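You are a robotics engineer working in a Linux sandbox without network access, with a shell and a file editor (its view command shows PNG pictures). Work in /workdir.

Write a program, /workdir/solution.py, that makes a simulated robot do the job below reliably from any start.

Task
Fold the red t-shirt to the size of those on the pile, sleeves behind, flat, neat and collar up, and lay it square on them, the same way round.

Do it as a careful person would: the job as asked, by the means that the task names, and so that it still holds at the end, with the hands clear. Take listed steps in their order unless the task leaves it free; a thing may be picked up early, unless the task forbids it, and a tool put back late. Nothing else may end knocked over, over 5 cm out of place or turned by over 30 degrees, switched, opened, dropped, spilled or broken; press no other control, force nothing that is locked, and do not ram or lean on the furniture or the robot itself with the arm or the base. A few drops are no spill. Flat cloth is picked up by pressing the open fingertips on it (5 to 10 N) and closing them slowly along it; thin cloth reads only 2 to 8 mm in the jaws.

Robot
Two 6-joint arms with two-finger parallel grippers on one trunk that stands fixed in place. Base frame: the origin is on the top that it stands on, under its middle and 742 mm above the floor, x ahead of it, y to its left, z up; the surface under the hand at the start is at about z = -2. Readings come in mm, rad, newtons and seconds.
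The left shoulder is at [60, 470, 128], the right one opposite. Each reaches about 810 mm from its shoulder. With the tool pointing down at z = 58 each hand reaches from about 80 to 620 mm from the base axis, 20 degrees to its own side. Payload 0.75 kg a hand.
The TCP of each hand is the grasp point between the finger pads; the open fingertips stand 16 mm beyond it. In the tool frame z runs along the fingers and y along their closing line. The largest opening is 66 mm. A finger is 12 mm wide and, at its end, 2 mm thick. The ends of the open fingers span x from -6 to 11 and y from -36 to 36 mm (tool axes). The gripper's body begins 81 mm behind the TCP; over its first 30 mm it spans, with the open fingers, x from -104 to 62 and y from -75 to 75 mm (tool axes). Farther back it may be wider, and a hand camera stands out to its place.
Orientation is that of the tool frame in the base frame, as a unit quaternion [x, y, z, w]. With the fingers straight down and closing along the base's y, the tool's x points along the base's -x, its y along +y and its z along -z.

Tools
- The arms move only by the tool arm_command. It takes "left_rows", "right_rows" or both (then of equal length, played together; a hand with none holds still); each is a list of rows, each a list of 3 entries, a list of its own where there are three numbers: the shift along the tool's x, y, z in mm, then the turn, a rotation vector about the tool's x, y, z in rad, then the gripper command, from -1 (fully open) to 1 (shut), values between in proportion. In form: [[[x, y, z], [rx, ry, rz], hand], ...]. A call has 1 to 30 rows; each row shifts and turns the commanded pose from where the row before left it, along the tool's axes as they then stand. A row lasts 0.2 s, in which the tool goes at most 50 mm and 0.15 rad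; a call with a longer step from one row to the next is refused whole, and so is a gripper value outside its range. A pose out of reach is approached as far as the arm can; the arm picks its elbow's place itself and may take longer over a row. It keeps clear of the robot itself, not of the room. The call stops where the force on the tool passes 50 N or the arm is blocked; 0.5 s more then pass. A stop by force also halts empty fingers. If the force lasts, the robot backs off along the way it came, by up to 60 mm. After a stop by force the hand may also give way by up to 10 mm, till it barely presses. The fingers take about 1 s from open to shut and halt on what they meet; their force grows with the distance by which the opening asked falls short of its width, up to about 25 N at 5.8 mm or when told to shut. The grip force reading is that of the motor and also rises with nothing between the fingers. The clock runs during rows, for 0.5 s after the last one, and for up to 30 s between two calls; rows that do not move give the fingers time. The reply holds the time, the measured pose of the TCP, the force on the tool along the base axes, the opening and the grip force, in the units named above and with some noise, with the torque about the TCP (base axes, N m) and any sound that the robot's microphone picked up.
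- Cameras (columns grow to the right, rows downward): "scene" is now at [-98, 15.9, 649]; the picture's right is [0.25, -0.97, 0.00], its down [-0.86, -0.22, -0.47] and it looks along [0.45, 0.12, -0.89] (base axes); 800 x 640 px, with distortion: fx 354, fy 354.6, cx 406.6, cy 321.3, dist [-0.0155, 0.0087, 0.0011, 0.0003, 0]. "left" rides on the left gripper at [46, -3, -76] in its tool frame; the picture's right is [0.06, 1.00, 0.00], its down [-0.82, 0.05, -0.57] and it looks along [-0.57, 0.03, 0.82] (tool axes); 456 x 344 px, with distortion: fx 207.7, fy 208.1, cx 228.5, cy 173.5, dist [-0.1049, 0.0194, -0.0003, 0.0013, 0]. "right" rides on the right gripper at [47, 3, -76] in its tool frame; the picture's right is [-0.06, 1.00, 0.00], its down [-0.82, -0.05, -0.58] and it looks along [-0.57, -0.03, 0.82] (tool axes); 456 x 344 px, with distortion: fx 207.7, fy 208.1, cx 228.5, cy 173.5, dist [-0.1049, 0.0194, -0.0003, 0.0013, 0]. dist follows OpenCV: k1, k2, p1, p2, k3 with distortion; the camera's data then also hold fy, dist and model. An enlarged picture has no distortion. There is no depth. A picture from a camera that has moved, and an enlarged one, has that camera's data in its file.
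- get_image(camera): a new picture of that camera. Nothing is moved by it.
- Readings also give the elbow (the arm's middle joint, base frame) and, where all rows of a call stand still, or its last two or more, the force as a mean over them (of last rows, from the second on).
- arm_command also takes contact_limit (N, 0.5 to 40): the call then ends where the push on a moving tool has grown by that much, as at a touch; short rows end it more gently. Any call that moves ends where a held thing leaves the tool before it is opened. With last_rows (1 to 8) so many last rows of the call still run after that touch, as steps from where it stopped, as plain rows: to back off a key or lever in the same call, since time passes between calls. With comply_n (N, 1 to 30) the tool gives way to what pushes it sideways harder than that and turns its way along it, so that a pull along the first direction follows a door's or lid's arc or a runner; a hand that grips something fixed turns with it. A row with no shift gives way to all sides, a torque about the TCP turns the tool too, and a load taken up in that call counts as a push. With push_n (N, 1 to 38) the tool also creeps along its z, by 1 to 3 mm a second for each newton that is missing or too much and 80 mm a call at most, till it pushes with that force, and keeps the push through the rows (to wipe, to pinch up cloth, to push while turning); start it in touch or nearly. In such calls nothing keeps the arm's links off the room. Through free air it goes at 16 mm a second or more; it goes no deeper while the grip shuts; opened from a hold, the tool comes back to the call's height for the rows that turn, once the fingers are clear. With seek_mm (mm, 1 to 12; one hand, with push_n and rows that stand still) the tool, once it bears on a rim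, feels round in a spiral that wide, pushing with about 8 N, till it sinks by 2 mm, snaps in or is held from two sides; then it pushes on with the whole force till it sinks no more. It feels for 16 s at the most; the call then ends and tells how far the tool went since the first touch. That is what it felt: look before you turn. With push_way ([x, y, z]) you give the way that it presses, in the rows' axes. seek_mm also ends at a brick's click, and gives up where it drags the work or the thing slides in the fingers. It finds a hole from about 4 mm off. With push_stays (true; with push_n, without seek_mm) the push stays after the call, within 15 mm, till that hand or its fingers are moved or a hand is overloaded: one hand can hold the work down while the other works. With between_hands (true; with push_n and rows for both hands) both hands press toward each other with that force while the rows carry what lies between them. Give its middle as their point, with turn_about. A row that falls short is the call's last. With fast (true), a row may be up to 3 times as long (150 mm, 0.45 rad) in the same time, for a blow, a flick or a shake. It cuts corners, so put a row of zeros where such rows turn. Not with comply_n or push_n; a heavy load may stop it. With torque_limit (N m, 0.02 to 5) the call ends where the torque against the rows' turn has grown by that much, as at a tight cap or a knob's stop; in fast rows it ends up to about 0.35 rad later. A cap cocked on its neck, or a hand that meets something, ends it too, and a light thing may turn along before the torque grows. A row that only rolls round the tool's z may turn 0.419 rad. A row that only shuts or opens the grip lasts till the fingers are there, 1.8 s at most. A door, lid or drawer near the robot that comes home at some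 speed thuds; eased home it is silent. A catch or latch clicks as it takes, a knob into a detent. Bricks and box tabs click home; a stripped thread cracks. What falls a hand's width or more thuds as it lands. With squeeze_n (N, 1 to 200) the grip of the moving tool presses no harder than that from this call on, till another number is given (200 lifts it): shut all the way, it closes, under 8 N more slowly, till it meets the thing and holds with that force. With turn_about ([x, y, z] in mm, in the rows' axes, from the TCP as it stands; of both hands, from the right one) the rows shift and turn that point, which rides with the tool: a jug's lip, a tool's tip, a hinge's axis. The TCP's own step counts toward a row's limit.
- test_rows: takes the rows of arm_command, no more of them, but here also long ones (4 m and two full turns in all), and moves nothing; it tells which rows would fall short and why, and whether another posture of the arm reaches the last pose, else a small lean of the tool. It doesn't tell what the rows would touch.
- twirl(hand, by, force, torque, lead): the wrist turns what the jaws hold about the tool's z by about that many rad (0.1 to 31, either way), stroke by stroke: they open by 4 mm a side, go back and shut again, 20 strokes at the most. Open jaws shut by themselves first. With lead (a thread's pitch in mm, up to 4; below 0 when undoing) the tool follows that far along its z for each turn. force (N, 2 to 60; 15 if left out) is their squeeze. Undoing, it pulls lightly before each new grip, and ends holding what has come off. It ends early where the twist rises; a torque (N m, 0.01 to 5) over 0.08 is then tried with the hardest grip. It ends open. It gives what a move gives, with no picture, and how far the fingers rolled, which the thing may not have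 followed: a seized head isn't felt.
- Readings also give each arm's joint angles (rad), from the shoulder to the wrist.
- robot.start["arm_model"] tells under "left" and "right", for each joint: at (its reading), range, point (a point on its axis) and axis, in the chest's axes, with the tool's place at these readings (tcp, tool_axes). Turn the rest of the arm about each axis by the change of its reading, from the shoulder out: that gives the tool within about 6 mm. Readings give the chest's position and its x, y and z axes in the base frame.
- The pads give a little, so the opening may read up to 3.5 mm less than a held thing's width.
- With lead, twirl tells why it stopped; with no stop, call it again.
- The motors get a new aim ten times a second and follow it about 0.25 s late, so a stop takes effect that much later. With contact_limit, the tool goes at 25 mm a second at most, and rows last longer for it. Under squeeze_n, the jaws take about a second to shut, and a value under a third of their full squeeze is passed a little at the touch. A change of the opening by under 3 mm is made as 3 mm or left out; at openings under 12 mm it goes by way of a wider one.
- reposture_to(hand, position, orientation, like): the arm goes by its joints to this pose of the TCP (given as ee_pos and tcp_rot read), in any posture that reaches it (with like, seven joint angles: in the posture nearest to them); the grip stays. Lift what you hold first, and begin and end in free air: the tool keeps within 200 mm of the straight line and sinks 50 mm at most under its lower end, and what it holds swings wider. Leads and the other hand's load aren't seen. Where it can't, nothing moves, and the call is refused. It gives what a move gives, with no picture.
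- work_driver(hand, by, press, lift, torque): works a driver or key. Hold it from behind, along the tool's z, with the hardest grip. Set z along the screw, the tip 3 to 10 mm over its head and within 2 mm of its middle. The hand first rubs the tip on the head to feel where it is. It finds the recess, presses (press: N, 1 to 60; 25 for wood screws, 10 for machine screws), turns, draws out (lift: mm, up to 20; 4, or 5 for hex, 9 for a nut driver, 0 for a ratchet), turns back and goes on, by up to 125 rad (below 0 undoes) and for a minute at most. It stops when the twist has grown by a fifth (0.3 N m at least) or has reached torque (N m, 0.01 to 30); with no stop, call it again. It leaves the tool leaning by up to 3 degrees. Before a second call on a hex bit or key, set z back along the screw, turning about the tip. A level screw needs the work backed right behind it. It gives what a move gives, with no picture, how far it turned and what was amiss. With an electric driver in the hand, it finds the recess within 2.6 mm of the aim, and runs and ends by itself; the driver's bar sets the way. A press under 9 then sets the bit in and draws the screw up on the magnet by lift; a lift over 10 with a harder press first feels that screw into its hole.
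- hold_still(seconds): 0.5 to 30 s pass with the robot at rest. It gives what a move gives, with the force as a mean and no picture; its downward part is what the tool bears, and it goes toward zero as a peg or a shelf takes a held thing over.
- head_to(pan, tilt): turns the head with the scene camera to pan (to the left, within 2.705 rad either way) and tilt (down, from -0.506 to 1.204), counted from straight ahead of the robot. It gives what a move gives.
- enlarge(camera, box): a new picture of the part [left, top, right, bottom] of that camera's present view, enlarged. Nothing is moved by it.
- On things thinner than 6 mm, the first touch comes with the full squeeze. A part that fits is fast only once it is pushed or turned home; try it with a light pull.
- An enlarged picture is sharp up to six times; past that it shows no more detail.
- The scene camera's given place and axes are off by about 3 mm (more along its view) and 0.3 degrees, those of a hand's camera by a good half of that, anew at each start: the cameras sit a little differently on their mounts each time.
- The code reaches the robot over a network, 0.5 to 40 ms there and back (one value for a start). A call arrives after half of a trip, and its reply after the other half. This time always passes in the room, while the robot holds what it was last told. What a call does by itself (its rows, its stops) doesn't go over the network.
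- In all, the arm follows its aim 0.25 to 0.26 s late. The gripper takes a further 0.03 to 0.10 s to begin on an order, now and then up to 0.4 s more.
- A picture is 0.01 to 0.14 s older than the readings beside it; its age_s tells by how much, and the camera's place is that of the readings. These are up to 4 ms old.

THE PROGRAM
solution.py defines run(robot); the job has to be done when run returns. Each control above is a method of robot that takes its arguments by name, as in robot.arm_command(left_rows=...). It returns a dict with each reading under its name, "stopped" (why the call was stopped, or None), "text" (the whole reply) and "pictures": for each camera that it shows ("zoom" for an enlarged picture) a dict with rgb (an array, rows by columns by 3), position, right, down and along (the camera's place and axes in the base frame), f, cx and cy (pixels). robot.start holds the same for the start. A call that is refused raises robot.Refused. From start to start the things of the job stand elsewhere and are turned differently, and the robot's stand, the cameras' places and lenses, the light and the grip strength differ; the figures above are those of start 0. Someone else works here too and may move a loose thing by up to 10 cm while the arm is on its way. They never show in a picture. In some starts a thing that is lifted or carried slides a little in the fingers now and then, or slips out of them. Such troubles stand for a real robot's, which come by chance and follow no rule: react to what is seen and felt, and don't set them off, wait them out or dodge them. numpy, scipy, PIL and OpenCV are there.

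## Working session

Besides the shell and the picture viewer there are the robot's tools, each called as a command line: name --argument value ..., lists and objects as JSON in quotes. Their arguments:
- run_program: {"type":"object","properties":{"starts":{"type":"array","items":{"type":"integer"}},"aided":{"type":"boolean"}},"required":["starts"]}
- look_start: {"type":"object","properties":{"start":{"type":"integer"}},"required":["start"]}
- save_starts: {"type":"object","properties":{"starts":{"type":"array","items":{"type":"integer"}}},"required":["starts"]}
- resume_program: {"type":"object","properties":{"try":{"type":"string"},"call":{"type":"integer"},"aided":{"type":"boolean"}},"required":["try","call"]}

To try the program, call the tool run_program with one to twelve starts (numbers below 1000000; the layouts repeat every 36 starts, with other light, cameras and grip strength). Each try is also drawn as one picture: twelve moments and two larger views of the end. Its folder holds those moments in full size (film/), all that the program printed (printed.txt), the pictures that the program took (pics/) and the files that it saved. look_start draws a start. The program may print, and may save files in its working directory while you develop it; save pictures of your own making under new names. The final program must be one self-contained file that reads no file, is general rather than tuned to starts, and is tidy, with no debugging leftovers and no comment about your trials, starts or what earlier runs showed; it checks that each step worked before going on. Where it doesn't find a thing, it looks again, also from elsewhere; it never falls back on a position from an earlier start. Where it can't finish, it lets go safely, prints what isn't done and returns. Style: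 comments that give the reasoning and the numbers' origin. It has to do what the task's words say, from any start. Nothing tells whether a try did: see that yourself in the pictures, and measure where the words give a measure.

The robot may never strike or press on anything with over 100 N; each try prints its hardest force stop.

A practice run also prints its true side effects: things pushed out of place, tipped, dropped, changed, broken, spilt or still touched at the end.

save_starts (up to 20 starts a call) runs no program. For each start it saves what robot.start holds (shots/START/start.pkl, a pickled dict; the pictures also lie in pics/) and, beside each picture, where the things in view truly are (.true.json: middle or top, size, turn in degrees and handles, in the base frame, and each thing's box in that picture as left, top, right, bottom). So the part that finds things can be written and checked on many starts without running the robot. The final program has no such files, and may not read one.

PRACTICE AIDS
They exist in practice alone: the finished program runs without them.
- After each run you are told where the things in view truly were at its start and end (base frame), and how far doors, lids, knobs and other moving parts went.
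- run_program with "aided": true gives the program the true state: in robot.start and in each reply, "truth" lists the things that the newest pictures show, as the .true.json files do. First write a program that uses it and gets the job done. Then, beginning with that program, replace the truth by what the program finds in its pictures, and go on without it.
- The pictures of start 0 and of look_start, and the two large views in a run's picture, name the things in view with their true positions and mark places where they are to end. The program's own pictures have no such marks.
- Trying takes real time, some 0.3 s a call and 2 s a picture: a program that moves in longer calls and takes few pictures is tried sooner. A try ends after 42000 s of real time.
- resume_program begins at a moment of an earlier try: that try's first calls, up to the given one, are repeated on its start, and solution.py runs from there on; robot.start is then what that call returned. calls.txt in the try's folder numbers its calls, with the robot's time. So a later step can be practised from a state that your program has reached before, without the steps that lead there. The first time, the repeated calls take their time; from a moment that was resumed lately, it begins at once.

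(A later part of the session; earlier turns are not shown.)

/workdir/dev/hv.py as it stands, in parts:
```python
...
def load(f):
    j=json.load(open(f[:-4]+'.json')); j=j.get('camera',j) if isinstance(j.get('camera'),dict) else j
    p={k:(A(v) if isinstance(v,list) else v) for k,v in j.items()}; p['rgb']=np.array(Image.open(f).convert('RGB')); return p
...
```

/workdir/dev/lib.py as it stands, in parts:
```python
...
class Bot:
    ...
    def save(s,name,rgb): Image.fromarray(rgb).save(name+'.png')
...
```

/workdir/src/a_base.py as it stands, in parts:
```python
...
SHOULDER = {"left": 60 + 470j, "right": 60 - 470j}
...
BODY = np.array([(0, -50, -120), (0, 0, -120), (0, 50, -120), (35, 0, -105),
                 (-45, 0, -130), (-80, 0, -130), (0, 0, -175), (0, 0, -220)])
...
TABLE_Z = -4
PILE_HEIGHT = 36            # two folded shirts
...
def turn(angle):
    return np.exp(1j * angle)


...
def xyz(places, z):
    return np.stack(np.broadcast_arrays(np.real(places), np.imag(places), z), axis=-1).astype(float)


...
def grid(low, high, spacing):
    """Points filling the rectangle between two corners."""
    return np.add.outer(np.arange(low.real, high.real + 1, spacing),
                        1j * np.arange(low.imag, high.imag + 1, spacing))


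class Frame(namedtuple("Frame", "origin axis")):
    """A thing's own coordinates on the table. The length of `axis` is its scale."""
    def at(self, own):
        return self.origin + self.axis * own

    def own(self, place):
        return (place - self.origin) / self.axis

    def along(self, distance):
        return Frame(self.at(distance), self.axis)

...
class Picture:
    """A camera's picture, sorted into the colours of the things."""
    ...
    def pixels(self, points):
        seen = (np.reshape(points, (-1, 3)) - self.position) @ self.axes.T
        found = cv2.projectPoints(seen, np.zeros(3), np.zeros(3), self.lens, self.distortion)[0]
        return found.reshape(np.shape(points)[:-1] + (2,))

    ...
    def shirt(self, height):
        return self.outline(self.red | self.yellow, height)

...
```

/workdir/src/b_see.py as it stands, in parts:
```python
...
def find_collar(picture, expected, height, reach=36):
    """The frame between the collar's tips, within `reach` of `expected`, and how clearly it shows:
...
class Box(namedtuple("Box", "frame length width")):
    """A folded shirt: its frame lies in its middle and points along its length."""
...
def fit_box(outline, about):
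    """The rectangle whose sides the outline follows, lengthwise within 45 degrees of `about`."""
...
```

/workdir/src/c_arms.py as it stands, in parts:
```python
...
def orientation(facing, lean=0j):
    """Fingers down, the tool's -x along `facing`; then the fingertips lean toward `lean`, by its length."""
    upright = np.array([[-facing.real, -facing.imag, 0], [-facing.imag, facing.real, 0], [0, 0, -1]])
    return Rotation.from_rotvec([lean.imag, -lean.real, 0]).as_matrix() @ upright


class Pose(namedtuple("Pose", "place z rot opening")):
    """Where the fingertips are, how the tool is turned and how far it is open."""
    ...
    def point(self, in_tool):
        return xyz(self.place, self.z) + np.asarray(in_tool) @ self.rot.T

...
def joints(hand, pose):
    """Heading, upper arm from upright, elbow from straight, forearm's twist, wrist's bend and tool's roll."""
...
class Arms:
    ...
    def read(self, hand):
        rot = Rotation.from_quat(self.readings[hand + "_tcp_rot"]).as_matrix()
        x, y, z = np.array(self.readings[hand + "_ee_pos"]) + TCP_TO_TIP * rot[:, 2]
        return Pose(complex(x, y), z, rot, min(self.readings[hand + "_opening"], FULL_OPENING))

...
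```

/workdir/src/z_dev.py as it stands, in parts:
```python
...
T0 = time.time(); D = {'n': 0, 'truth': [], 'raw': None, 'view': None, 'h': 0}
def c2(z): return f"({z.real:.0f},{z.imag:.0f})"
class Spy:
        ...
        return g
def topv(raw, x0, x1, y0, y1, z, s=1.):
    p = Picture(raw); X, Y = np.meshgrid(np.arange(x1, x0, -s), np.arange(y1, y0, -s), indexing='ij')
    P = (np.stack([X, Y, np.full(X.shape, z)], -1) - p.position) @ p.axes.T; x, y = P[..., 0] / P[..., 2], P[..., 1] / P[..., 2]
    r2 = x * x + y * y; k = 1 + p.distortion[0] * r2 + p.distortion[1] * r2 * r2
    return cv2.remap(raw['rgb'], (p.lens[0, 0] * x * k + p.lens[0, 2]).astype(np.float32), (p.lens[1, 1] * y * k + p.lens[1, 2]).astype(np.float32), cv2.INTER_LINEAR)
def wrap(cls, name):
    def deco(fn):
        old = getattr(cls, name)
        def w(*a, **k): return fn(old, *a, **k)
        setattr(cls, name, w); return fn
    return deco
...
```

View /workdir/v/m.png

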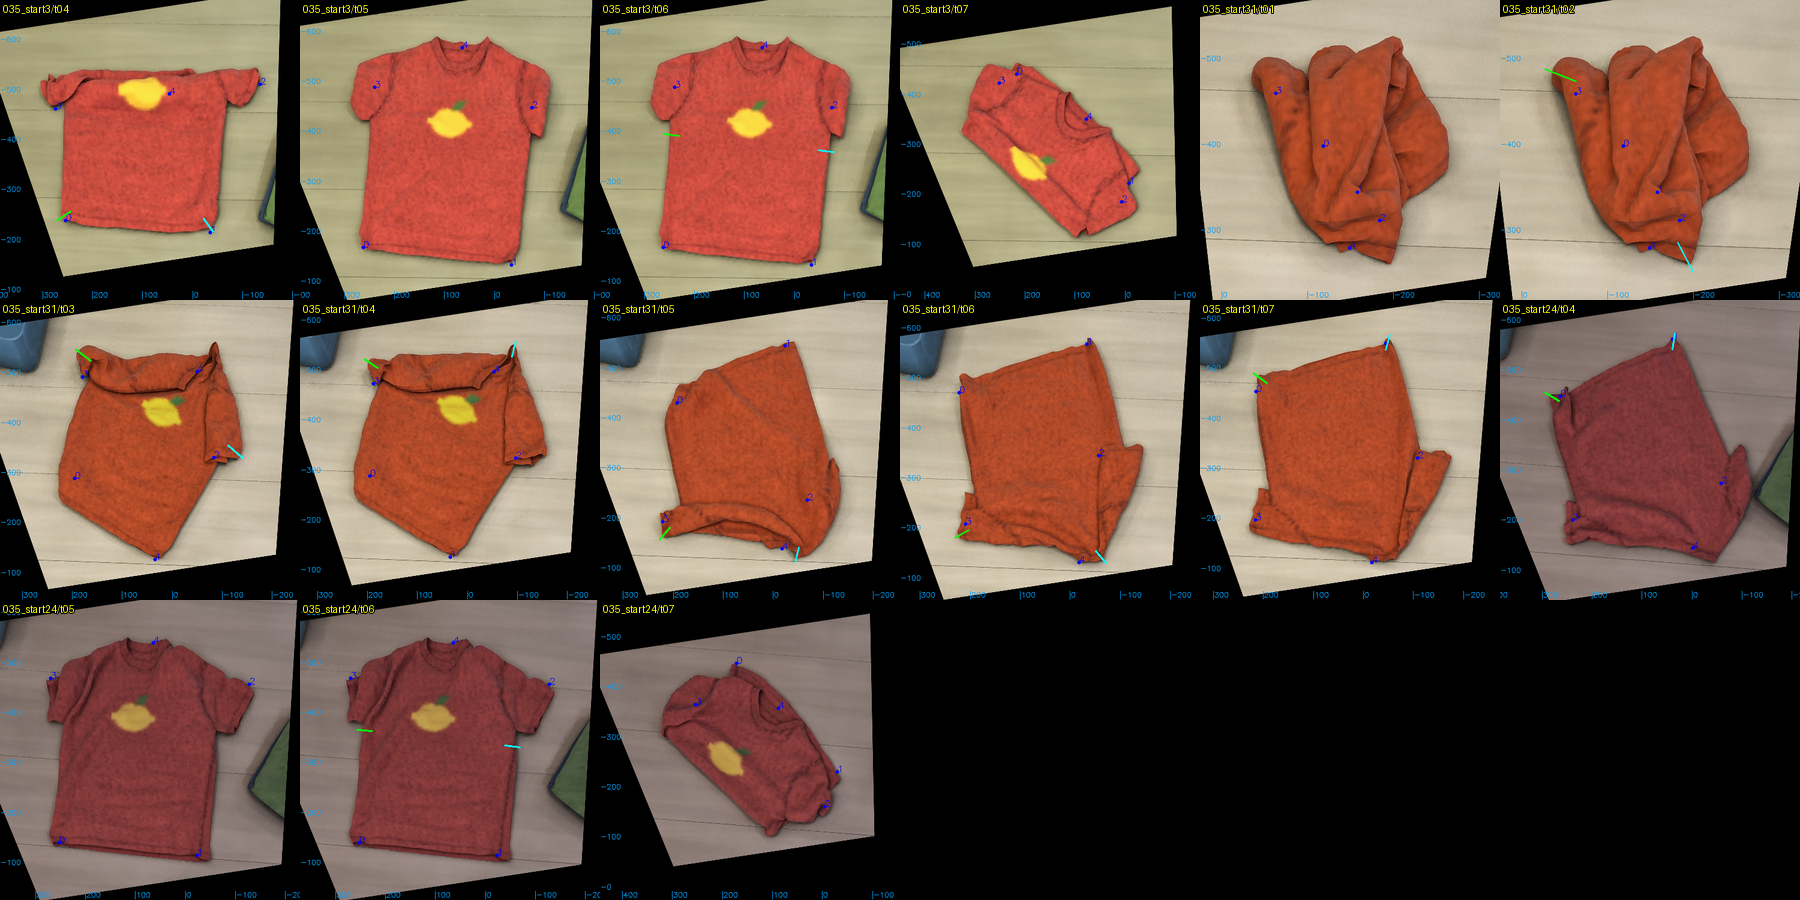

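```bash
cd /workdir && grep -A8 "PUSH (255,-511)" runs/035_start20/log.txt | cut -c1-200; grep -A3 "PUSH (227,-381)" runs/035_start1/log.txt | cut -c1-300; sed -n '/LOOK t03/,/LOOK t04/p' runs/035_start31/log.txt | cut -c1-160; grep -h "shove n[0-9][0-9]" -B2 runs/035_start*/log.txt | grep -v "^--" | cut -c1-90 | awk '{$1="";$2="";$3="";print}' | paste - - - | cut -c1-200 | head -50
```

```text
PUSH (255,-511)->(337,-392) f  52>  52 l0.55
#86 [1231 114.6] shove/approach n11 | r [ 254 -511   24] F[ 0 -1  3] o66.0  
#87 [1232 115.5] shove/touch_down n9 | r [ 254 -511   21] F[-1  0  3] o66.0  ["right hand out of reach, : row 2 (row 2: the arm would meet the robot's body; short by 6.0 mm and 0.0 rad)"]
#88 [1241 118.5] _/shove n12 | r [ 318 -416   25] F[ 5  0 -2] o66.0  
#89 [1244 119.8] _/shove n4 | r [ 266 -476  149] F[ 0  0 -3] o66.0  
#90 [1246 121.9] shove/park n8 | r [ 248 -597  224] F[-2  2 -3] o66.0  
PILE (370,-342) -41 224x170 [('blue ', [366.0, -366.0, 4.0]), ('green', [372.0, -348.0, 24.0])]
LOOK t08 call 94 area 145 {'centre': [369, 68, -1], 'top_z': 23, 'own_corners': [[190, 256, 6], [121, -27, 5], [404, -105, -5], [489, 221, -5]], 'lies_open': 0.93, 'neck': [564, 23, -2]}
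PUSH (468,-446)->(356,-301) f 139> 151 l0.55
PUSH (227,-381)->(261,-331) f  62>  67 l0.45
#17 [49 24.0] shove/approach n22 | r [ 233 -386   41] F[-1  0  2] o66.0  ["right hand out of reach, : row 22 (row 22: the arm would meet the robot's body; short by 15.0 mm and 0.0 rad)"]
Traceback (most recent call last):
  File "solution.py", line 1303, in run
LOOK t03 call 51 area 109 {'centre': [380, 52, 2], 'top_z': 39, 'own_corners': [[288, 195, -4], [126, 34, -1], [330, -83, 24], [491, 180, 10]], 'lies_open': 0.7
PINCH left (535,177) out 52 facing -38 lean 0.20
PINCH right (341,-127) out -130 facing 140 lean 0.00
#53 [1051 70.2] pinch/approach n18 | l [538 178  30] F[-1  1  1] o39.1 | r [ 335 -128   29] F[1 1 2] o38.7  
  sight left h10 (-21,7) floor -4
  sight right h11 (-1,11) floor -4
#56 [1063 71.2] _/pinch n1 | l [516 185   5] F[ 8 -5 -2] o39.1 | r [ 331 -122   14] F[-3 -5  1] o38.7  
#57 [1088 72.9] pinch/touch_down n9 | l [518 184  -2] F[0 0 0] o39.1 | r [ 335 -117    0] F[1 0 2] o39.0 stopped in row 6 (right hand): touch 
#58 [1115 74.4] pinch/touch_down n5 | l [521 182  -4] F[1 0 5] o39.0 stopped in row 5 (left hand): touch 
#59 [1126 75.1] _/pinch n1 | l [521 182  -4] F[-1  0 12] o38.9 | r [ 335 -116   -1] F[2 2 9] o38.2  
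  sight left h12 (17,6) floor -9
  sight right h13 (3,10) floor -3
#62 [1155 77.5] pinch/correct n8 | l [555 180  -4] F[-2  0 11] o38.7 | r [ 342 -115    0] F[0 1 4] o38.6  
  sight left h14 (14,10) floor -9
  sight right h15 (1,10) floor -3
#65 [1181 79.2] _/pinch n2 | l [563 192  -5] F[1 2 5] o0.0 | r [ 342 -115   -1] F[-1  0  3] o3.6  
#66 [1203 80.7] _/pinch n3 | l [517 178  10] F[ 8 -5 -2] o38.0  
#67 [1219 81.9] _/pinch n1 | l [550 181  23] F[-7  5  0] o46.0  
#68 [1248 84.2] pinch/touch_down n9 | l [552 180  -3] F[-4  2  1] o46.0 stopped in row 9 (left hand): touch 
#69 [1258 84.9] _/pinch n1 | l [552 180  -3] F[ 0  0 12] o45.8  
  sight left h16 (15,12) floor -8
#71 [1279 86.5] _/pinch n2 | l [558 192  -6] F[0 2 4] o0.0  
#72 [1298 88.0] _/pinch n2 | l [548 181  11] F[-1  0 -2] o45.6  
#73 [1317 89.3] _/pinch n1 | l [548 181  11] F[ 0 -1 -2] o53.6  
#74 [1333 90.5] pinch/touch_down n9 | l [550 181  10] F[-4  1  0] o53.6 stopped in row 4 (left hand): touch 
#75 [1343 91.2] _/pinch n1 | l [548 182  -1] F[ 4 -3  1] o53.6  
  sight left h17 (15,13) floor -5
#77 [1369 92.8] _/pinch n2 | l [547 183  -3] F[ 2 -1  0] o0.0  
#78 [1394 94.3] _/pinch n2 | l [547 181   9] F[ 4 -2 -2] o54.0  
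Starting over: the fingers did not get hold of the cloth
#79 [1423 96.1] let_go/release n4 | l [534 188  88] F[ 0 -1 -3] o25.9  
#80 [1473 99.0] let_go/park n12 | l [251 470 229] F[3 1 2] o25.9  
#81 [1494 100.1] spread/let_go n3 | r [ 339 -119   27] F[ 0 -1 -3] o3.6  
#82 [1515 101.8] let_go/release n4 | r [ 340 -118  107] F[-1  1 -3] o25.6  
#83 [1522 104.6] let_go/park n11 | r [ 251 -470  230] F[2 0 2] o25.6  
LOOK t04 call 85 area 110 {'centre': [377, 51, 1], 'top_z': 30, 'own_corners': [[288, 195, -4], [126, 34, -1], [324, -96, 18], [473, 188, 5]], 'lies_open': 0.72
   shove/approach n22 | r [333 -46 15] F[ 0 -1 1] o65.9	   shove/touch_down n9 | r [331 -49 4] F[-3 -9 -1] o65.9 stopped in row 5 (rig	   _/shove n17 | r [ 388 -173 11] F[-6 -6 0] o65.9
   shove/approach n10 | r [ 285 -383 24] F[0 0 2] o65.6	   shove/touch_down n9 | r [ 285 -382 0] F[-2 -1 3] o65.6 stopped in ro	   _/shove n18 | r [ 370 -270 4] F[-5 -1 0] o65.6
   shove/approach n19 | r [ 23 -250 21] F[0 0 2] o66.0	   shove/touch_down n9 | r [ 25 -250 1] F[ 0 -1 -1] o66.0 stopped in row 6 (	   _/shove n12 | r [ 142 -238 6] F[ 0 -3 0] o66.0
   shove/approach n22 | r [ 321 -459 20] F[0 0 2] o66.0	   shove/touch_down n9 | r [ 321 -457 -1] F[ 0 -1 2] o66.0 stopped in row 6 (	   _/shove n12 | r [ 322 -375 4] F[ 5 1 -2] o66.0
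   shove/approach n15 | r [ 481 -339 23] F[2 0 2] o66.0	   shove/touch_down n9 | r [ 479 -340 0] F[-2 -1 0] o66.0 stopped in row 7	   _/shove n12 | r [ 379 -317 10] F[-6 -1 1] o66.0
   shove/approach n20 | r [ 156 -179 18] F[0 2 4] o66.0	   shove/touch_down n9 | r [ 156 -179 14] F[-2 0 3] o66.0 stopped in ro	   _/shove n11 | r [ 223 -247 19] F[ 1 5 -3] o66.0
   shove/approach n19 | r [ 402 -163 24] F[2 2 2] o66.0	   shove/touch_down n9 | r [ 402 -164 4] F[1 2 3] o65.8 stopped in row 6	   _/shove n12 | r [ 365 -236 13] F[-4 -5 1] o66.0
   shove/approach n21 | r [ 341 -321 24] F[2 1 2] o66.0	   shove/touch_down n9 | r [ 341 -320 -8] F[1 0 5] o66.0 stopped in row 9 (rig	   _/shove n12 | r [ 262 -275 2] F[ 3 1 -3] o66.0
   shove/approach n22 | r [226 -64 11] F[0 6 0] o66.0	   shove/touch_down n9 | r [227 -63 -9] F[-1 0 2] o66.0 stopped in row 8 (ri	   _/shove n17 | r [ 336 -165 5] F[-3 -7 0] o66.0
   shove/approach n21 | r [ -47 -219 20] F[0 0 2] o66.0	   shove/touch_down n9 | r [ -47 -218 0] F[-2 2 4] o66.0 stopped in row 6 (	   _/shove n18 | r [ 141 -225 6] F[ 0 -4 1] o66.0
   shove/approach n11 | r [ 254 -511 24] F[ 0 -1 3] o66.0	   shove/touch_down n9 | r [ 254 -511 21] F[-1 0 3] o66.0 ["right hand	   _/shove n12 | r [ 318 -416 25] F[ 5 0 -2] o66.0
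   shove/approach n11 | r [ 468 -453 25] F[ 0 -1 2] o66.0	   shove/touch_down n9 | r [ 468 -453 -1] F[ 6 -1 3] o65.8 stopped in row	   _/shove n18 | r [ 377 -315 8] F[-5 -1 1] o66.0
   shove/approach n19 | r [ 146 -183 17] F[-1 0 2] o66.0	   shove/touch_down n9 | r [ 147 -183 2] F[-2 1 4] o66.0 stopped in ro	   _/shove n17 | r [ 265 -244 6] F[ 1 1 -2] o66.0
   shove/approach n19 | r [ 419 -188 26] F[ 0 -1 2] o66.0	   shove/touch_down n9 | r [ 420 -189 2] F[-2 -2 1] o66.0 stopped in ro	   _/shove n18 | r [ 390 -330 9] F[-5 -3 1] o66.0
   shove/approach n16 | r [ 135 -280 25] F[0 1 2] o66.0	   shove/touch_down n9 | r [ 136 -279 5] F[0 0 3] o66.0 ["right hand out of	   _/shove n11 | r [ 204 -225 5] F[ 0 4 -3] o66.0
   shove/approach n9 | r [ 466 -202 26] F[-1 0 1] o66.0	   shove/touch_down n9 | r [ 465 -202 -3] F[-6 -4 -1] o66.0 stopped in row 8	   _/shove n12 | r [ 369 -295 7] F[-5 -2 0] o66.0
   shove/approach n19 | r [ 142 -153 17] F[0 1 2] o66.0	   shove/touch_down n9 | r [ 142 -154 -1] F[ 0 -1 2] o66.0 stopped in row 6	   _/shove n11 | r [ 184 -150 7] F[ 0 -5 0] o66.0
   shove/approach n19 | r [ 152 -221 20] F[-1 0 1] o66.0	   shove/touch_down n9 | r [ 151 -222 -2] F[-3 0 4] o66.0 stopped in ro	   _/shove n11 | r [ 215 -274 4] F[ 2 4 -3] o66.0
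   shove/approach n6 | r [ 474 -226 23] F[-11 -5 0] o66.0	   shove/touch_down n9 | r [ 475 -225 -4] F[9 4 6] o66.0 stopped in row 8	   _/shove n12 | r [ 362 -175 9] F[-7 -4 0] o66.0
   shove/approach n1 | r [ 480 -473 23] F[1 1 2] o66.0	   shove/touch_down n9 | r [ 480 -473 -3] F[ 4 -1 5] o65.7 stopped in row 8	   _/shove n18 | r [ 363 -337 9] F[-4 -1 1] o66.0
   shove/approach n17 | r [ 102 -210 18] F[-1 1 3] o65.9	   shove/touch_down n9 | r [ 102 -211 -1] F[-2 1 4] o65.9 stopped in row 6 (	   _/shove n12 | r [ 174 -184 5] F[ 0 -4 0] o65.9
   shove/approach n18 | r [ 47 -264 18] F[-1 -1 2] o65.9	   shove/touch_down n9 | r [ 47 -263 8] F[-1 0 2] o65.9 stopped in row 4 (	   _/shove n18 | r [ 188 -140 10] F[ 1 -4 1] o65.9
   shove/approach n24 | r [358 -94 17] F[ -8 -10 -1] o65.9	   shove/touch_down n9 | r [359 -94 5] F[ -7 -10 -1] o65.9 stopped in row 6	   _/shove n12 | r [ 362 -166 12] F[-6 -6 1] o65.9
   shove/approach n15 | r [ 413 -301 19] F[ 7 2 -1] o65.7	   shove/touch_down n9 | r [ 416 -300 0] F[0 0 2] o65.7 stopped in row 8	   _/shove n18 | r [ 286 -157 7] F[-4 -5 0] o65.7
   shove/approach n19 | r [ 326 -187 9] F[ 7 4 -3] o65.7	   shove/touch_down n9 | r [ 329 -185 1] F[0 0 0] o65.7 stopped in row 6	   _/shove n12 | r [ 282 -178 9] F[-4 -4 1] o65.7
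   shove/approach n19 | r [ 313 -174 9] F[ 6 6 -2] o65.7	   shove/touch_down n9 | r [ 315 -172 1] F[2 1 3] o65.5 stopped in row 6	   _/shove n12 | r [ 276 -170 10] F[-4 -4 0] o65.7
   shove/approach n19 | r [ 315 -184 9] F[ 6 5 -3] o65.7	   shove/touch_down n9 | r [ 315 -183 1] F[1 1 3] o65.5 stopped in row 5	   _/shove n12 | r [ 279 -189 9] F[-4 -4 0] o65.7
   shove/approach n19 | r [ 311 -187 10] F[ 7 5 -2] o65.7	   shove/touch_down n9 | r [ 313 -186 1] F[1 1 2] o65.5 stopped in row 6	   _/shove n12 | r [ 278 -188 10] F[-4 -4 0] o65.7
   shove/approach n19 | r [ 314 -188 10] F[ 6 5 -3] o65.7	   shove/touch_down n9 | r [ 317 -185 1] F[3 2 5] o65.7 stopped in row 6	   _/shove n12 | r [ 280 -189 8] F[-5 -4 1] o65.7
   shove/approach n24 | r [ 318 -504 23] F[1 0 1] o66.0	   shove/touch_down n9 | r [ 319 -504 -2] F[-1 -2 5] o65.6 stopped in row 7 (	   _/shove n18 | r [ 252 -343 4] F[ 4 2 -2] o66.0
   shove/approach n15 | r [ 439 -340 26] F[1 0 2] o66.0	   shove/touch_down n9 | r [ 439 -340 -3] F[ 2 -1 4] o65.8 stopped in row 8	   _/shove n12 | r [ 370 -330 7] F[-6 -1 0] o66.0
   shove/approach n19 | r [ 160 -178 19] F[0 1 2] o65.6	   shove/touch_down n9 | r [ 161 -177 -2] F[ 0 -2 1] o66.0 stopped in ro	   _/shove n12 | r [ 193 -233 2] F[ 1 1 -2] o65.6
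   shove/approach n19 | r [ 345 -154 18] F[ 4 6 -1] o65.6	   shove/touch_down n9 | r [ 346 -154 -2] F[2 4 5] o65.6 stopped in row 7	   _/shove n18 | r [ 256 -280 8] F[-2 -4 0] o65.6
```

```bash
cd /workdir && for d in $(ls -d runs/035_start* | sort -V); do echo -n "${d##*start}: "; grep -E "^LAY (A4|B|D|A) " $d/log.txt | awk '{printf "%s %s %s n%s | ", $2,$4,$5,$7}'; echo; done; grep -h "^HALF" runs/034_start*/log.txt | cut -c1-150; grep -rh "test_rows" runs/*/calls.txt | head -3 | cut -c1-600; grep -n "test_rows" -r dev/*.py src_v1/* | head -5; python3 - <<'E'
import numpy as np
src=''.join(open(f'/workdir/src/{n}.py').read() for n in ('a_base','b_see','c_arms','d_job')); exec(src)
for tag,p,f,l in (('bad',227-381j,62,.45),('bad',255-511j,52,.55),('bad?',132-277j,24,.55),('ok',281-377j,63,.55),('ok',29-249j,-19,.55),('ok',318-457j,76,.55),('ok',148-220j,-20,.55),('ok',318-504j,100,.55)):
    w=turn(np.radians(f)); q=Pose(p,0,orientation(w,l*w),66); b=q.point(BODY)[:,:2]@(1,1j)
    print(tag,np.round(np.abs(b-SHOULDER['right'])),np.round(joints('right',q),2))
E
grep -h "would meet" runs/03[3-5]_start*/log.txt | grep "^#" | cut -c1-220
```

```text
0: A4 -36 -31 n209 | B -26 -9 n204 | D -14 -13 n189 | A -18 -18 n188 | 
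1: 
3: A4 -30 -10 n186 | B 0 33 n175 | D -43 -38 n180 | A -35 -27 n174 | 
6: A4 7 -6 n186 | B 18 5 n180 | D 1 -1 n187 | A -4 -5 n188 | 
8: A4 -8 -11 n183 | B -16 -1 n187 | D -17 -7 n192 | A -18 -13 n190 | 
13: A4 -43 -36 n215 | B -10 -9 n202 | D -22 -23 n211 | A -30 -23 n214 | 
16: A4 6 -16 n195 | B 25 2 n180 | D 8 -13 n192 | A -3 -17 n199 | 
18: A4 26 15 n187 | B 54 39 n163 | D 38 20 n175 | A 34 17 n176 | 
20: A4 17 -4 n180 | B 21 0 n177 | D 26 7 n170 | A 12 -10 n186 | 
22: A4 -34 -30 n201 | B -15 -13 n198 | D -26 -18 n199 | A -26 -18 n199 | 
24: A4 -36 -33 n185 | B 9 -32 n181 | D -11 -14 n185 | A 9 -13 n182 | 
31: 
HALF (-15,8) 2 [225.] (55,4) ['(196,155)1', '(199,-166)1', '(133,-194)1', '(80,183)-1', '(207,-8)6']
HALF (-23,-5) 2 [221.] (61,7) ['(200,148)2', '(193,-156)2', '(130,-237)3', '(119,237)4', '(209,3)10']
HALF (-13,9) 1 [230.] (54,11) ['(194,146)-5', '(184,-154)-5', '(121,-164)-1', '(105,151)-6', '(215,2)-5']
HALF (-28,7) -2 [236.] (61,2) ['(200,139)0', '(177,-154)9', '(126,-165)3', '(110,222)0', '(223,-1)4']
HALF (-18,-7) 3 [237.] (63,-1) ['(174,169)6', '(181,-130)0', '(114,-160)0', '(154,149)6', '(228,-18)1']
HALF (-21,14) 3 [221.] (54,4) ['(135,141)6', '(194,-150)-2', '(124,-149)2', '(94,132)-2', '(203,-16)1']
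HALF (-8,-1) -0 [226.] (59,-1) ['(192,144)0', '(166,-129)-4', '(103,-176)-4', '(100,169)-4', '(207,-3)-2']
HALF (-17,8) -0 [225.] (52,2) ['(209,147)-6', '(183,-151)-6', '(99,-201)-7', '(110,164)2', '(213,-9)-2']
HALF (-12,-8) -2 [224.] (44,7) ['(218,128)-2', '(183,-151)-2', '(92,-177)-3', '(88,241)6', '(191,5)9']
HALF (-18,4) 2 [243.] (72,9) ['(159,151)9', '(170,-150)6', '(108,-189)-4', '(99,203)-4', '(227,1)1']
HALF (-23,2) 0 [232.] (61,5) ['(198,136)2', '(188,-156)-4', '(123,-173)-5', '(129,155)-4', '(221,-1)-4']
8 5.2 s test_rows
4 5.9 s test_rows
5 5.9 s test_rows
bad [188. 149. 119. 132. 176. 202. 133. 122.] [ 0.05 -0.22  2.68  0.75  0.58 -1.65]
bad [230. 181. 131. 179. 188. 199. 179. 181.] [-0.8   0.05  2.51  0.77  0.84 -2.31]
bad? [127. 168. 213. 159. 186. 206. 156. 150.] [ 1.78 -0.05  2.61 -0.93  0.69  2.12]
ok [238. 196. 160. 183. 218. 240. 180. 169.] [-0.04  0.01  2.54  1.02  0.59 -2.02]
ok [221. 258. 298. 272. 238. 223. 277. 294.] [ 2.06  0.34  2.12 -0.4   1.14  2.65]
ok [297. 247. 198. 247. 251. 258. 248. 250.] [-0.4   0.24  2.27  0.74  0.88 -2.27]
ok [225. 273. 322. 279. 267. 265. 281. 290.] [ 1.63  0.33  2.13 -0.6   1.01  2.39]
ok [330. 285. 243. 297. 271. 260. 301. 315.] [-0.48  0.39  2.04  0.48  1.12 -2.53]
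#42 [197 64.4] shove/touch_down n10 | r [ 144 -298   -5] F[ 0 -1  4] o65.7 stopped in row 9 (right hand): touch ["right hand out of reach, : row 9 (row 9: the arm would meet the robot's body; short by 5.0 mm and 0.0 rad)
#37 [165 50.5] shove/touch_down n10 | r [ 240 -373   11] F[1 0 3] o66.0  ["right hand out of reach, : row 5 (row 5: the arm would meet the robot's body; short by 5.0 mm and 0.0 rad)"]
#17 [48 24.2] shove/approach n23 | r [ 180 -379   67] F[-2 -2  3] o66.0  ["right hand out of reach, : row 23 (row 23: the arm would meet the robot's body; short by 44.0 mm and 0.0 rad)"]
#17 [49 24.0] shove/approach n22 | r [ 233 -386   41] F[-1  0  2] o66.0  ["right hand out of reach, : row 22 (row 22: the arm would meet the robot's body; short by 15.0 mm and 0.0 rad)"]
#87 [1232 115.5] shove/touch_down n9 | r [ 254 -511   21] F[-1  0  3] o66.0  ["right hand out of reach, : row 2 (row 2: the arm would meet the robot's body; short by 6.0 mm and 0.0 rad)"]
#9 [24 11.9] shove/touch_down n9 | r [ 136 -279    5] F[0 0 3] o66.0  ["right hand out of reach, : row 5 (row 5: the arm would meet the robot's body; short by 5.0 mm and 0.0 rad)"]
```

```bash
cd /workdir && python3 - <<'E'
import json,glob
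for f in sorted(glob.glob('shots/*/pics/*scene.true.json'))[:40:5]:
    d=json.load(open(f)); d=d if isinstance(d,list) else d.get('things',d)
    print(f.split('/')[1],[{k:v for k,v in t.items() if k not in('box',)} for t in d if 'green' in t['name'] or 'to end' in str(t) or 'place' in t['name']])
print([ (t['name'],list(t)) for t in d])
E
cat dev/mock.py | head -80
```

```text
0 [{'name': 'folded green t-shirt', 'centre': [299.0, -169.0, 28.0], 'corners': [[173.0, -126.0, 28.0], [203.0, -263.0, 28.0], [406.0, -241.0, 34.0], [366.0, -60.0, 35.0]], 'top_z': 38.0}]
13 [{'name': 'folded green t-shirt', 'centre': [345.0, -336.0, 29.0], 'corners': [[217.0, -378.0, 29.0], [408.0, -449.0, 34.0], [454.0, -268.0, 36.0], [251.0, -242.0, 29.0]], 'top_z': 39.0}]
18 [{'name': 'folded green t-shirt', 'centre': [96.0, -234.0, 23.0], 'corners': [[-36.0, -257.0, 23.0], [143.0, -354.0, 29.0], [213.0, -182.0, 30.0], [17.0, -128.0, 24.0]], 'top_z': 34.0}]
22 [{'name': 'folded green t-shirt', 'centre': [264.0, -243.0, 22.0], 'corners': [[132.0, -227.0, 22.0], [189.0, -354.0, 22.0], [383.0, -292.0, 28.0], [308.0, -122.0, 29.0]], 'top_z': 32.0}]
27 [{'name': 'folded green t-shirt', 'centre': [363.0, -328.0, 30.0], 'corners': [[228.0, -328.0, 30.0], [388.0, -454.0, 35.0], [487.0, -297.0, 37.0], [302.0, -210.0, 30.0]], 'top_z': 40.0}]
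31 [{'name': 'folded green t-shirt', 'centre': [344.0, -530.0, 24.0], 'corners': [[209.0, -539.0, 25.0], [378.0, -654.0, 30.0], [465.0, -490.0, 32.0], [275.0, -416.0, 25.0]], 'top_z': 35.0}]
4 [{'name': 'folded green t-shirt', 'centre': [328.0, -272.0, 22.0], 'corners': [[205.0, -327.0, 22.0], [403.0, -377.0, 28.0], [428.0, -193.0, 30.0], [224.0, -189.0, 23.0]], 'top_z': 33.0}]
9 [{'name': 'folded green t-shirt', 'centre': [385.0, -195.0, 24.0], 'corners': [[253.0, -182.0, 24.0], [312.0, -308.0, 24.0], [505.0, -243.0, 30.0], [427.0, -74.0, 31.0]], 'top_z': 34.0}]
[('red t-shirt', ['name', 'centre', 'corners', 'top_z', 'own_corners', 'lies_open', 'neck', 'box']), ('folded green t-shirt', ['name', 'centre', 'corners', 'top_z', 'box']), ('folded blue t-shirt', ['name', 'centre', 'corners', 'top_z', 'box']), ('blue washing tub', ['name', 'centre', 'size', 'yaw', 'tilt', 'foot_top_z', 'box'])]
"""kinematic mock: python3 dev/mock.py START..  (runs solution.py in /tmp/mock/000_startN)"""
import sys,os,json,glob,pickle,numpy as np,cv2
sys.path.insert(0,'/workdir/dev')
from scipy.spatial.transform import Rotation as Rot
import lib
AC=np.linspace(-.92,.92,30)
class Mock:
    class Refused(Exception): pass
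    def __init__(s,n,G):
        s.G=G; s.start=pickle.load(open(f'/workdir/shots/{n%36}/start.pkl','rb')); s.t=0; s.tw={}
        s.p={h:np.array(s.start[h+'_ee_pos'],float) for h in lib.SH}; s.R={h:Rot.from_quat(s.start[h+'_tcp_rot']).as_matrix() for h in lib.SH}; s.g={h:-1 for h in lib.SH}
        pic=G['Picture'](s.start['pictures']['scene']); s.pile=G['find_pile'](pic); s.tub=G['find_tub'](pic); s.m=s.ras(pic.shirt(5).points); s.head=(0,1); s.k=0; s.src={}; s.top=0; s.onpile=False; s.lem=None; s.touching=None
    def px(s,z): z=np.asarray(z); return np.round(np.c_[(z.imag+900)/2,(z.real+300)/2]).astype(np.int32)
    def ras(s,z): return cv2.fillPoly(np.zeros((600,900),np.uint8),[s.px(z)],1)
    def tip(s,h): return s.p[h]+16*s.R[h][:,2]
    def meas(s,h): return s.p[h]+[0,0,max(0,-2-s.tip(h)[2])]
    def rep(s,stopped=None,**k):
        r=dict(stopped=stopped,text='',time=s.t,pictures={})
        for h in lib.SH: r.update({h+'_ee_pos':s.meas(h),h+'_tcp_rot':Rot.from_matrix(s.R[h]).as_quat(),h+'_contact_force':[0,0,0],h+'_opening':round(max(2.,33*(1-s.g[h])),1),h+'_grip_force':0})
        r.update(k); return r
    def hold_still(s,seconds): s.t+=seconds; return s.rep()
    def head_to(s,pan,tilt): s.head=(pan,tilt); s.t+=1; return s.rep()
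    def warp(s,f):
        Z=np.add.outer(np.arange(600)*2-300,1j*(np.arange(900)*2-900)); q=f(Z); return cv2.remap(s.m,((q.imag+900)/2).astype(np.float32),((q.real+300)/2).astype(np.float32),0),Z
    def released(s,hs):
        G=s.G; P={h:complex(*s.tip(h)[:2]) for h in hs}; mid=np.mean(list(P.values()))
        if s.top>440 and len(hs)==2:
            ax=-1j*G['unit'](P['left']-P['right']); s.k+=1
            if mid.real>300: sh=G['mirrored'](np.array([10+230j,-40+230j,-80+157j,-300+157j]),5); s.lem=None
            else: sh=420-G['mirrored'](np.r_[9,G['HALF_SHIRT']],3); s.lem=(mid+255*ax,ax)
            s.m=s.ras(mid+ax*sh)
        elif s.top>330 and len(hs)==2:
            ax=G['unit'](P['left']-P['right']); ax*=np.sign(ax.real); sd=np.sign(G['dot'](mid-s.high,1j*ax))
            s.m=s.ras(mid+ax*(np.array([-108+90j,108+90j,108-90j,-108-90j])-85j*sd)); s.onpile=abs(mid-s.pile.frame.origin)<120; s.lem=(mid+ax*(-55-85j*sd),ax)
        elif s.top>240 and len(hs)==2:
            ax=-1j*G['unit'](P['left']-P['right']); s.m=s.ras(mid+ax*G['mirrored'](np.array([-8+157j,40+157j,30+198j,110+243j,165+157j,200+157j,200+80j,218+51j]),4)); s.lem=(mid+50*ax,ax)
        s.top=0
    def arm_command(s,contact_limit=None,**k):
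        hs=[h for h in lib.SH if h+'_rows' in k]; N=len(k[hs[0]+'_rows']); assert 1<=N<=30 and all(len(k[h+'_rows'])==N for h in hs); s.t+=.5
        for i in range(N):
            s.t+=.2; rel=[]; stop=None
            for h in hs:
                d,rv,g=k[h+'_rows'][i]; f=3 if k.get('fast') else 1; assert np.linalg.norm(d)<=50*f and np.linalg.norm(rv)<=.15*f and -1<=g<=1,(d,rv,g)
                old=s.tip(h); s.p[h]=s.p[h]+s.R[h]@d; s.R[h]=s.R[h]@Rot.from_rotvec(rv).as_matrix(); t=s.tip(h)
                if g==1 and s.g[h]<1: s.src[h]=complex(*t[:2]); s.t+=1
                if g<1 and s.g[h]==1: rel.append(h); s.t+=.5
                if g==1: s.top=max(s.top,t[2])
                if g==1 and t[2]>150: s.high=np.mean([complex(*s.tip(q)[:2]) for q in lib.SH])
                s.g[h]=g; q=lib.ik(h,s.p[h],s.R[h])
                qq=s.G['joints'](h,s.G['Pose'](complex(*t[:2]),t[2],s.R[h],0))
                if abs(qq[3]-s.tw.get(h,0))>2 and abs(qq[4])>.05: print('MOCK flip',h,t.round(),qq.round(2))
                s.tw[h]=qq[3]
                if not s.G['has_room'](h,s.G['Pose'](complex(*t[:2]),t[2],s.R[h],0)): print('MOCK no room',h,t.round())
                if q is None or qq[4]>2.2 or abs(qq[5])>3.05 or qq[1]>1.42: print('MOCK unreachable',h,t.round(),q)
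                o=s.pile.frame.own(complex(*t[:2]))
                if t[2]<12 and abs(o.real)<s.pile.length/2-11.5 and abs(o.imag)<s.pile.width/2-11.5:
                    hf=s.G['Frame'](complex(*t[:2]),s.G['Pose'](0,0,s.R[h],0).facing)
                    if s.touching:
                        f0=s.touching; F=s.pile.frame; s.pile=s.pile._replace(frame=s.G['Frame'](hf.at(f0.own(F.origin)),F.axis*hf.axis/f0.axis))
                        if s.onpile: s.m=s.warp(lambda Z:f0.at(hf.own(Z)))[0]; s.lem=(hf.at(f0.own(s.lem[0])),s.lem[1]*hf.axis/f0.axis)
                    s.touching=hf
                elif h=='right': s.touching=None
                if contact_limit and t[2]<-4 and not stop: stop=f"stopped in row {i+1} ({h} hand): the force on the tool changed by as much as was asked; x"
            B=[s.tip(h)+s.G['BODY']@s.R[h].T for h in lib.SH]; gap=np.linalg.norm(B[0][:,None]-B[1],axis=2).min()
            if gap<75: print('MOCK hands near',gap.round())
            if rel: s.released(rel)
            if stop:
                for h in hs: s.p[h]=s.meas(h)
                return s.rep(stop)
        return s.rep()
    def cam(s,c):
        if c=='scene':
            p,t=s.head; al=np.array([np.cos(p)*np.cos(t),np.sin(p)*np.cos(t),-np.sin(t)]); r=np.array([np.sin(p),-np.cos(p),0])
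            return dict(position=np.array([-98.,10,649]),right=r,down=np.cross(al,r),along=al,f=354.,cx=400.,cy=320.),(800,640)
        R=s.R[c]; return dict(position=s.meas(c)+R@[46,0,-76],right=R@[0,1,0],down=R@[-.82,0,-.572],along=R@[-.572,0,.82],f=208.,cx=228.,cy=172.),(456,344)
    def render(s,c,size):
        u,v=np.meshgrid(np.arange(size[0]),np.arange(size[1])); d=((u-c['cx'])/c['f'])[...,None]*c['right']+((v-c['cy'])/c['f'])[...,None]*c['down']+c['along']
        im=np.zeros(d.shape,np.uint8)+np.uint8([200,195,180]); F=s.pile.frame; k=complex(s.pile.length,s.pile.width)/2
        tub=cv2.fillConvexPoly(np.zeros((600,900),np.uint8),cv2.convexHull(s.px(s.tub)),1); tub=cv2.erode(tub,np.ones((21,21)))
        for m,z,col in((tub,-4,(80,140,200)),(tub,66,(80,140,200)),(s.ras(F.at(np.array([k,k.conjugate(),-k,-k.conjugate()]))),22,(90,140,85)),(s.ras(F.at(np.array([50+40j,62+40j,62-40j,50-40j]))),32,(60,100,55)),(s.m,52 if s.onpile else 0,(190,70,50)))+(tuple((s.ras(s.lem[0]+s.lem[1]*(o+r*np.exp(1j*np.linspace(0,6.2,30)))),56 if s.onpile else 4,col) for o,r,col in((0,38,(220,190,40)),(48*np.exp(-.41j),10,(70,120,50))))+((cv2.polylines(np.zeros((600,900),np.uint8),[s.px(s.lem[0]+s.lem[1]*(168+52*(abs(AC)**2.3-1+1j*AC)))],False,1,2),56 if s.onpile else 4,(140,50,35)),) if s.lem else ()):
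```

```bash
cd /workdir && cat > dev/t_pack.py <<'E'
import sys,glob,re,pickle,json,numpy as np
from PIL import Image
src=''.join(open(f'/workdir/src/{n}.py').read() for n in ('a_base','b_see','c_arms','d_job')); exec(src)
z=open('/workdir/src/z_dev.py').read(); exec(z[z.index('def topv'):z.index('def wrap')])
def c2(z): return f"({z.real:.0f},{z.imag:.0f})"
def load(f):
    d=json.load(open(f[:-3]+'json')); d['rgb']=np.array(Image.open(f).convert('RGB')); return d
ims=[]
for run in sys.argv[1:]:
  for d in sorted(glob.glob(f'/workdir/runs/{run}_start*'),key=lambda s:int(s.split('start')[-1])):
    L=open(d+'/log.txt').read().split('\n'); e=[i for i,l in enumerate(L) if l.startswith('END')]
    if not e: continue
    look=[l for l in L[:e[0]] if l.startswith('LOOK')][-1]; pl=[l for l in L[:e[0]] if l.startswith('PILE')][-1]
    x,y,a,l,w=map(float,re.match(r'PILE \((.*?),(.*?)\) (\S+) (\d+)x(\d+)',pl).groups()); pile=Box(Frame(complex(x,y),turn(np.radians(a))),l,w)
    raw,t,_=pickle.load(open(f'{d}/{look.split()[1]}.pkl','rb')); p=Picture(raw); H=PILE_HEIGHT+16
    o=p.shirt(H); b=fit_box(o,pile.frame.axis); own=b.frame.own(o.points)
    out=np.maximum(np.abs(own.real)-b.length/2,np.abs(own.imag)-b.width/2).max()
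    col,cl=find_collar(p,b.frame.along(b.length/2),PILE_HEIGHT+22)
    print(d[14:],c2(pile.frame.own(b.frame.origin)),f'{np.degrees(np.angle(b.frame.axis/pile.frame.axis)):.0f} {b.length:.0f}x{b.width:.0f} out {out:.0f} fill {o.area/b.length/b.width:.2f} collar',c2(b.frame.own(col.origin)),f'{cl:.2f} true neck',c2(b.frame.own(complex(*t['neck'][:2]))),t['neck'][2],'top',t['top_z'])
    G=pile.frame.at(grid(-160-150j,160+150j,1))[::-1,::-1]; px=p.pixels(xyz(G,TABLE_Z+H)).astype(np.float32); im=cv2.remap(raw['rgb'],px[...,0],px[...,1],1).copy()
    P=lambda q:(int(150-pile.frame.own(q).imag),int(160-pile.frame.own(q).real))
    for B,c in((pile,(0,160,0)),(b,(0,0,255))):
        k=complex(B.length,B.width)/2; cv2.polylines(im,[np.array([P(B.frame.at(q)) for q in(k,k.conjugate(),-k,-k.conjugate())])],True,c,1)
    cv2.circle(im,P(col.origin),3,(0,255,255),-1); cv2.putText(im,d[14:],(0,12),0,.45,(0,0,0)); ims.append(im)
while len(ims)%6: ims.append(ims[0]*0)
Image.fromarray(np.vstack([np.hstack(ims[i:i+6]) for i in range(0,len(ims),6)])).save('/workdir/v/m.png')
E
python3 dev/t_pack.py 034 035
```

```text
034_start0 (4,-11) -2 234x180 out 16 fill 0.93 collar (133,12) 0.14 true neck (92,19) 51.0 top 95.0
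034_start2 (1,5) -6 273x184 out 8 fill 0.89 collar (152,34) 0.15 true neck (109,28) 47.0 top 93.0
034_start3 (-30,-4) 1 241x192 out 12 fill 0.93 collar (105,14) 0.08 true neck (103,3) 41.0 top 75.0
034_start4 (-1,4) -1 206x191 out 17 fill 0.97 collar (101,20) 0.12 true neck (96,11) 37.0 top 79.0
034_start6 (-2,-13) -3 223x182 out 20 fill 0.95 collar (104,12) 0.11 true neck (69,11) 65.0 top 89.0
034_start8 (-21,24) -30 310x198 out 19 fill 0.89 collar (185,24) 0.05 true neck (110,46) 47.0 top 87.0
034_start9 (-6,-5) 1 218x202 out 20 fill 0.95 collar (119,28) 0.11 true neck (104,28) 36.0 top 75.0
034_start17 (-3,-18) -1 223x189 out 23 fill 0.95 collar (135,28) 0.11 true neck (96,31) 53.0 top 91.0
034_start18 (-31,-2) -5 244x190 out 10 fill 0.93 collar (102,16) 0.12 true neck (115,19) 35.0 top 79.0
034_start24 (-31,6) -17 286x173 out 14 fill 0.91 collar (155,36) 0.11 true neck (80,-15) 78.0 top 100.0
034_start31 (-43,-6) -0 290x182 out 27 fill 0.88 collar (169,6) 0.08 true neck (142,21) 37.0 top 77.0
035_start0 (-5,-6) 1 237x192 out 6 fill 0.91 collar (131,28) 0.13 true neck (102,22) 43.0 top 86.0
035_start6 (-35,-6) -7 237x191 out 10 fill 0.91 collar (124,-32) 0.08 true neck (96,-28) 55.0 top 81.0
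035_start8 (-10,-5) -5 224x174 out 4 fill 0.93 collar (120,-8) 0.09 true neck (90,-3) 41.0 top 78.0
035_start13 (-44,-13) -4 253x184 out 18 fill 0.95 collar (129,-2) 0.12 true neck (121,20) 41.0 top 76.0
035_start20 (-25,2) -7 232x186 out 7 fill 0.92 collar (108,-18) 0.17 true neck (92,-16) 50.0 top 70.0
035_start22 (-11,14) 3 228x173 out 15 fill 0.94 collar (132,6) 0.11 true neck (105,5) 35.0 top 75.0
```

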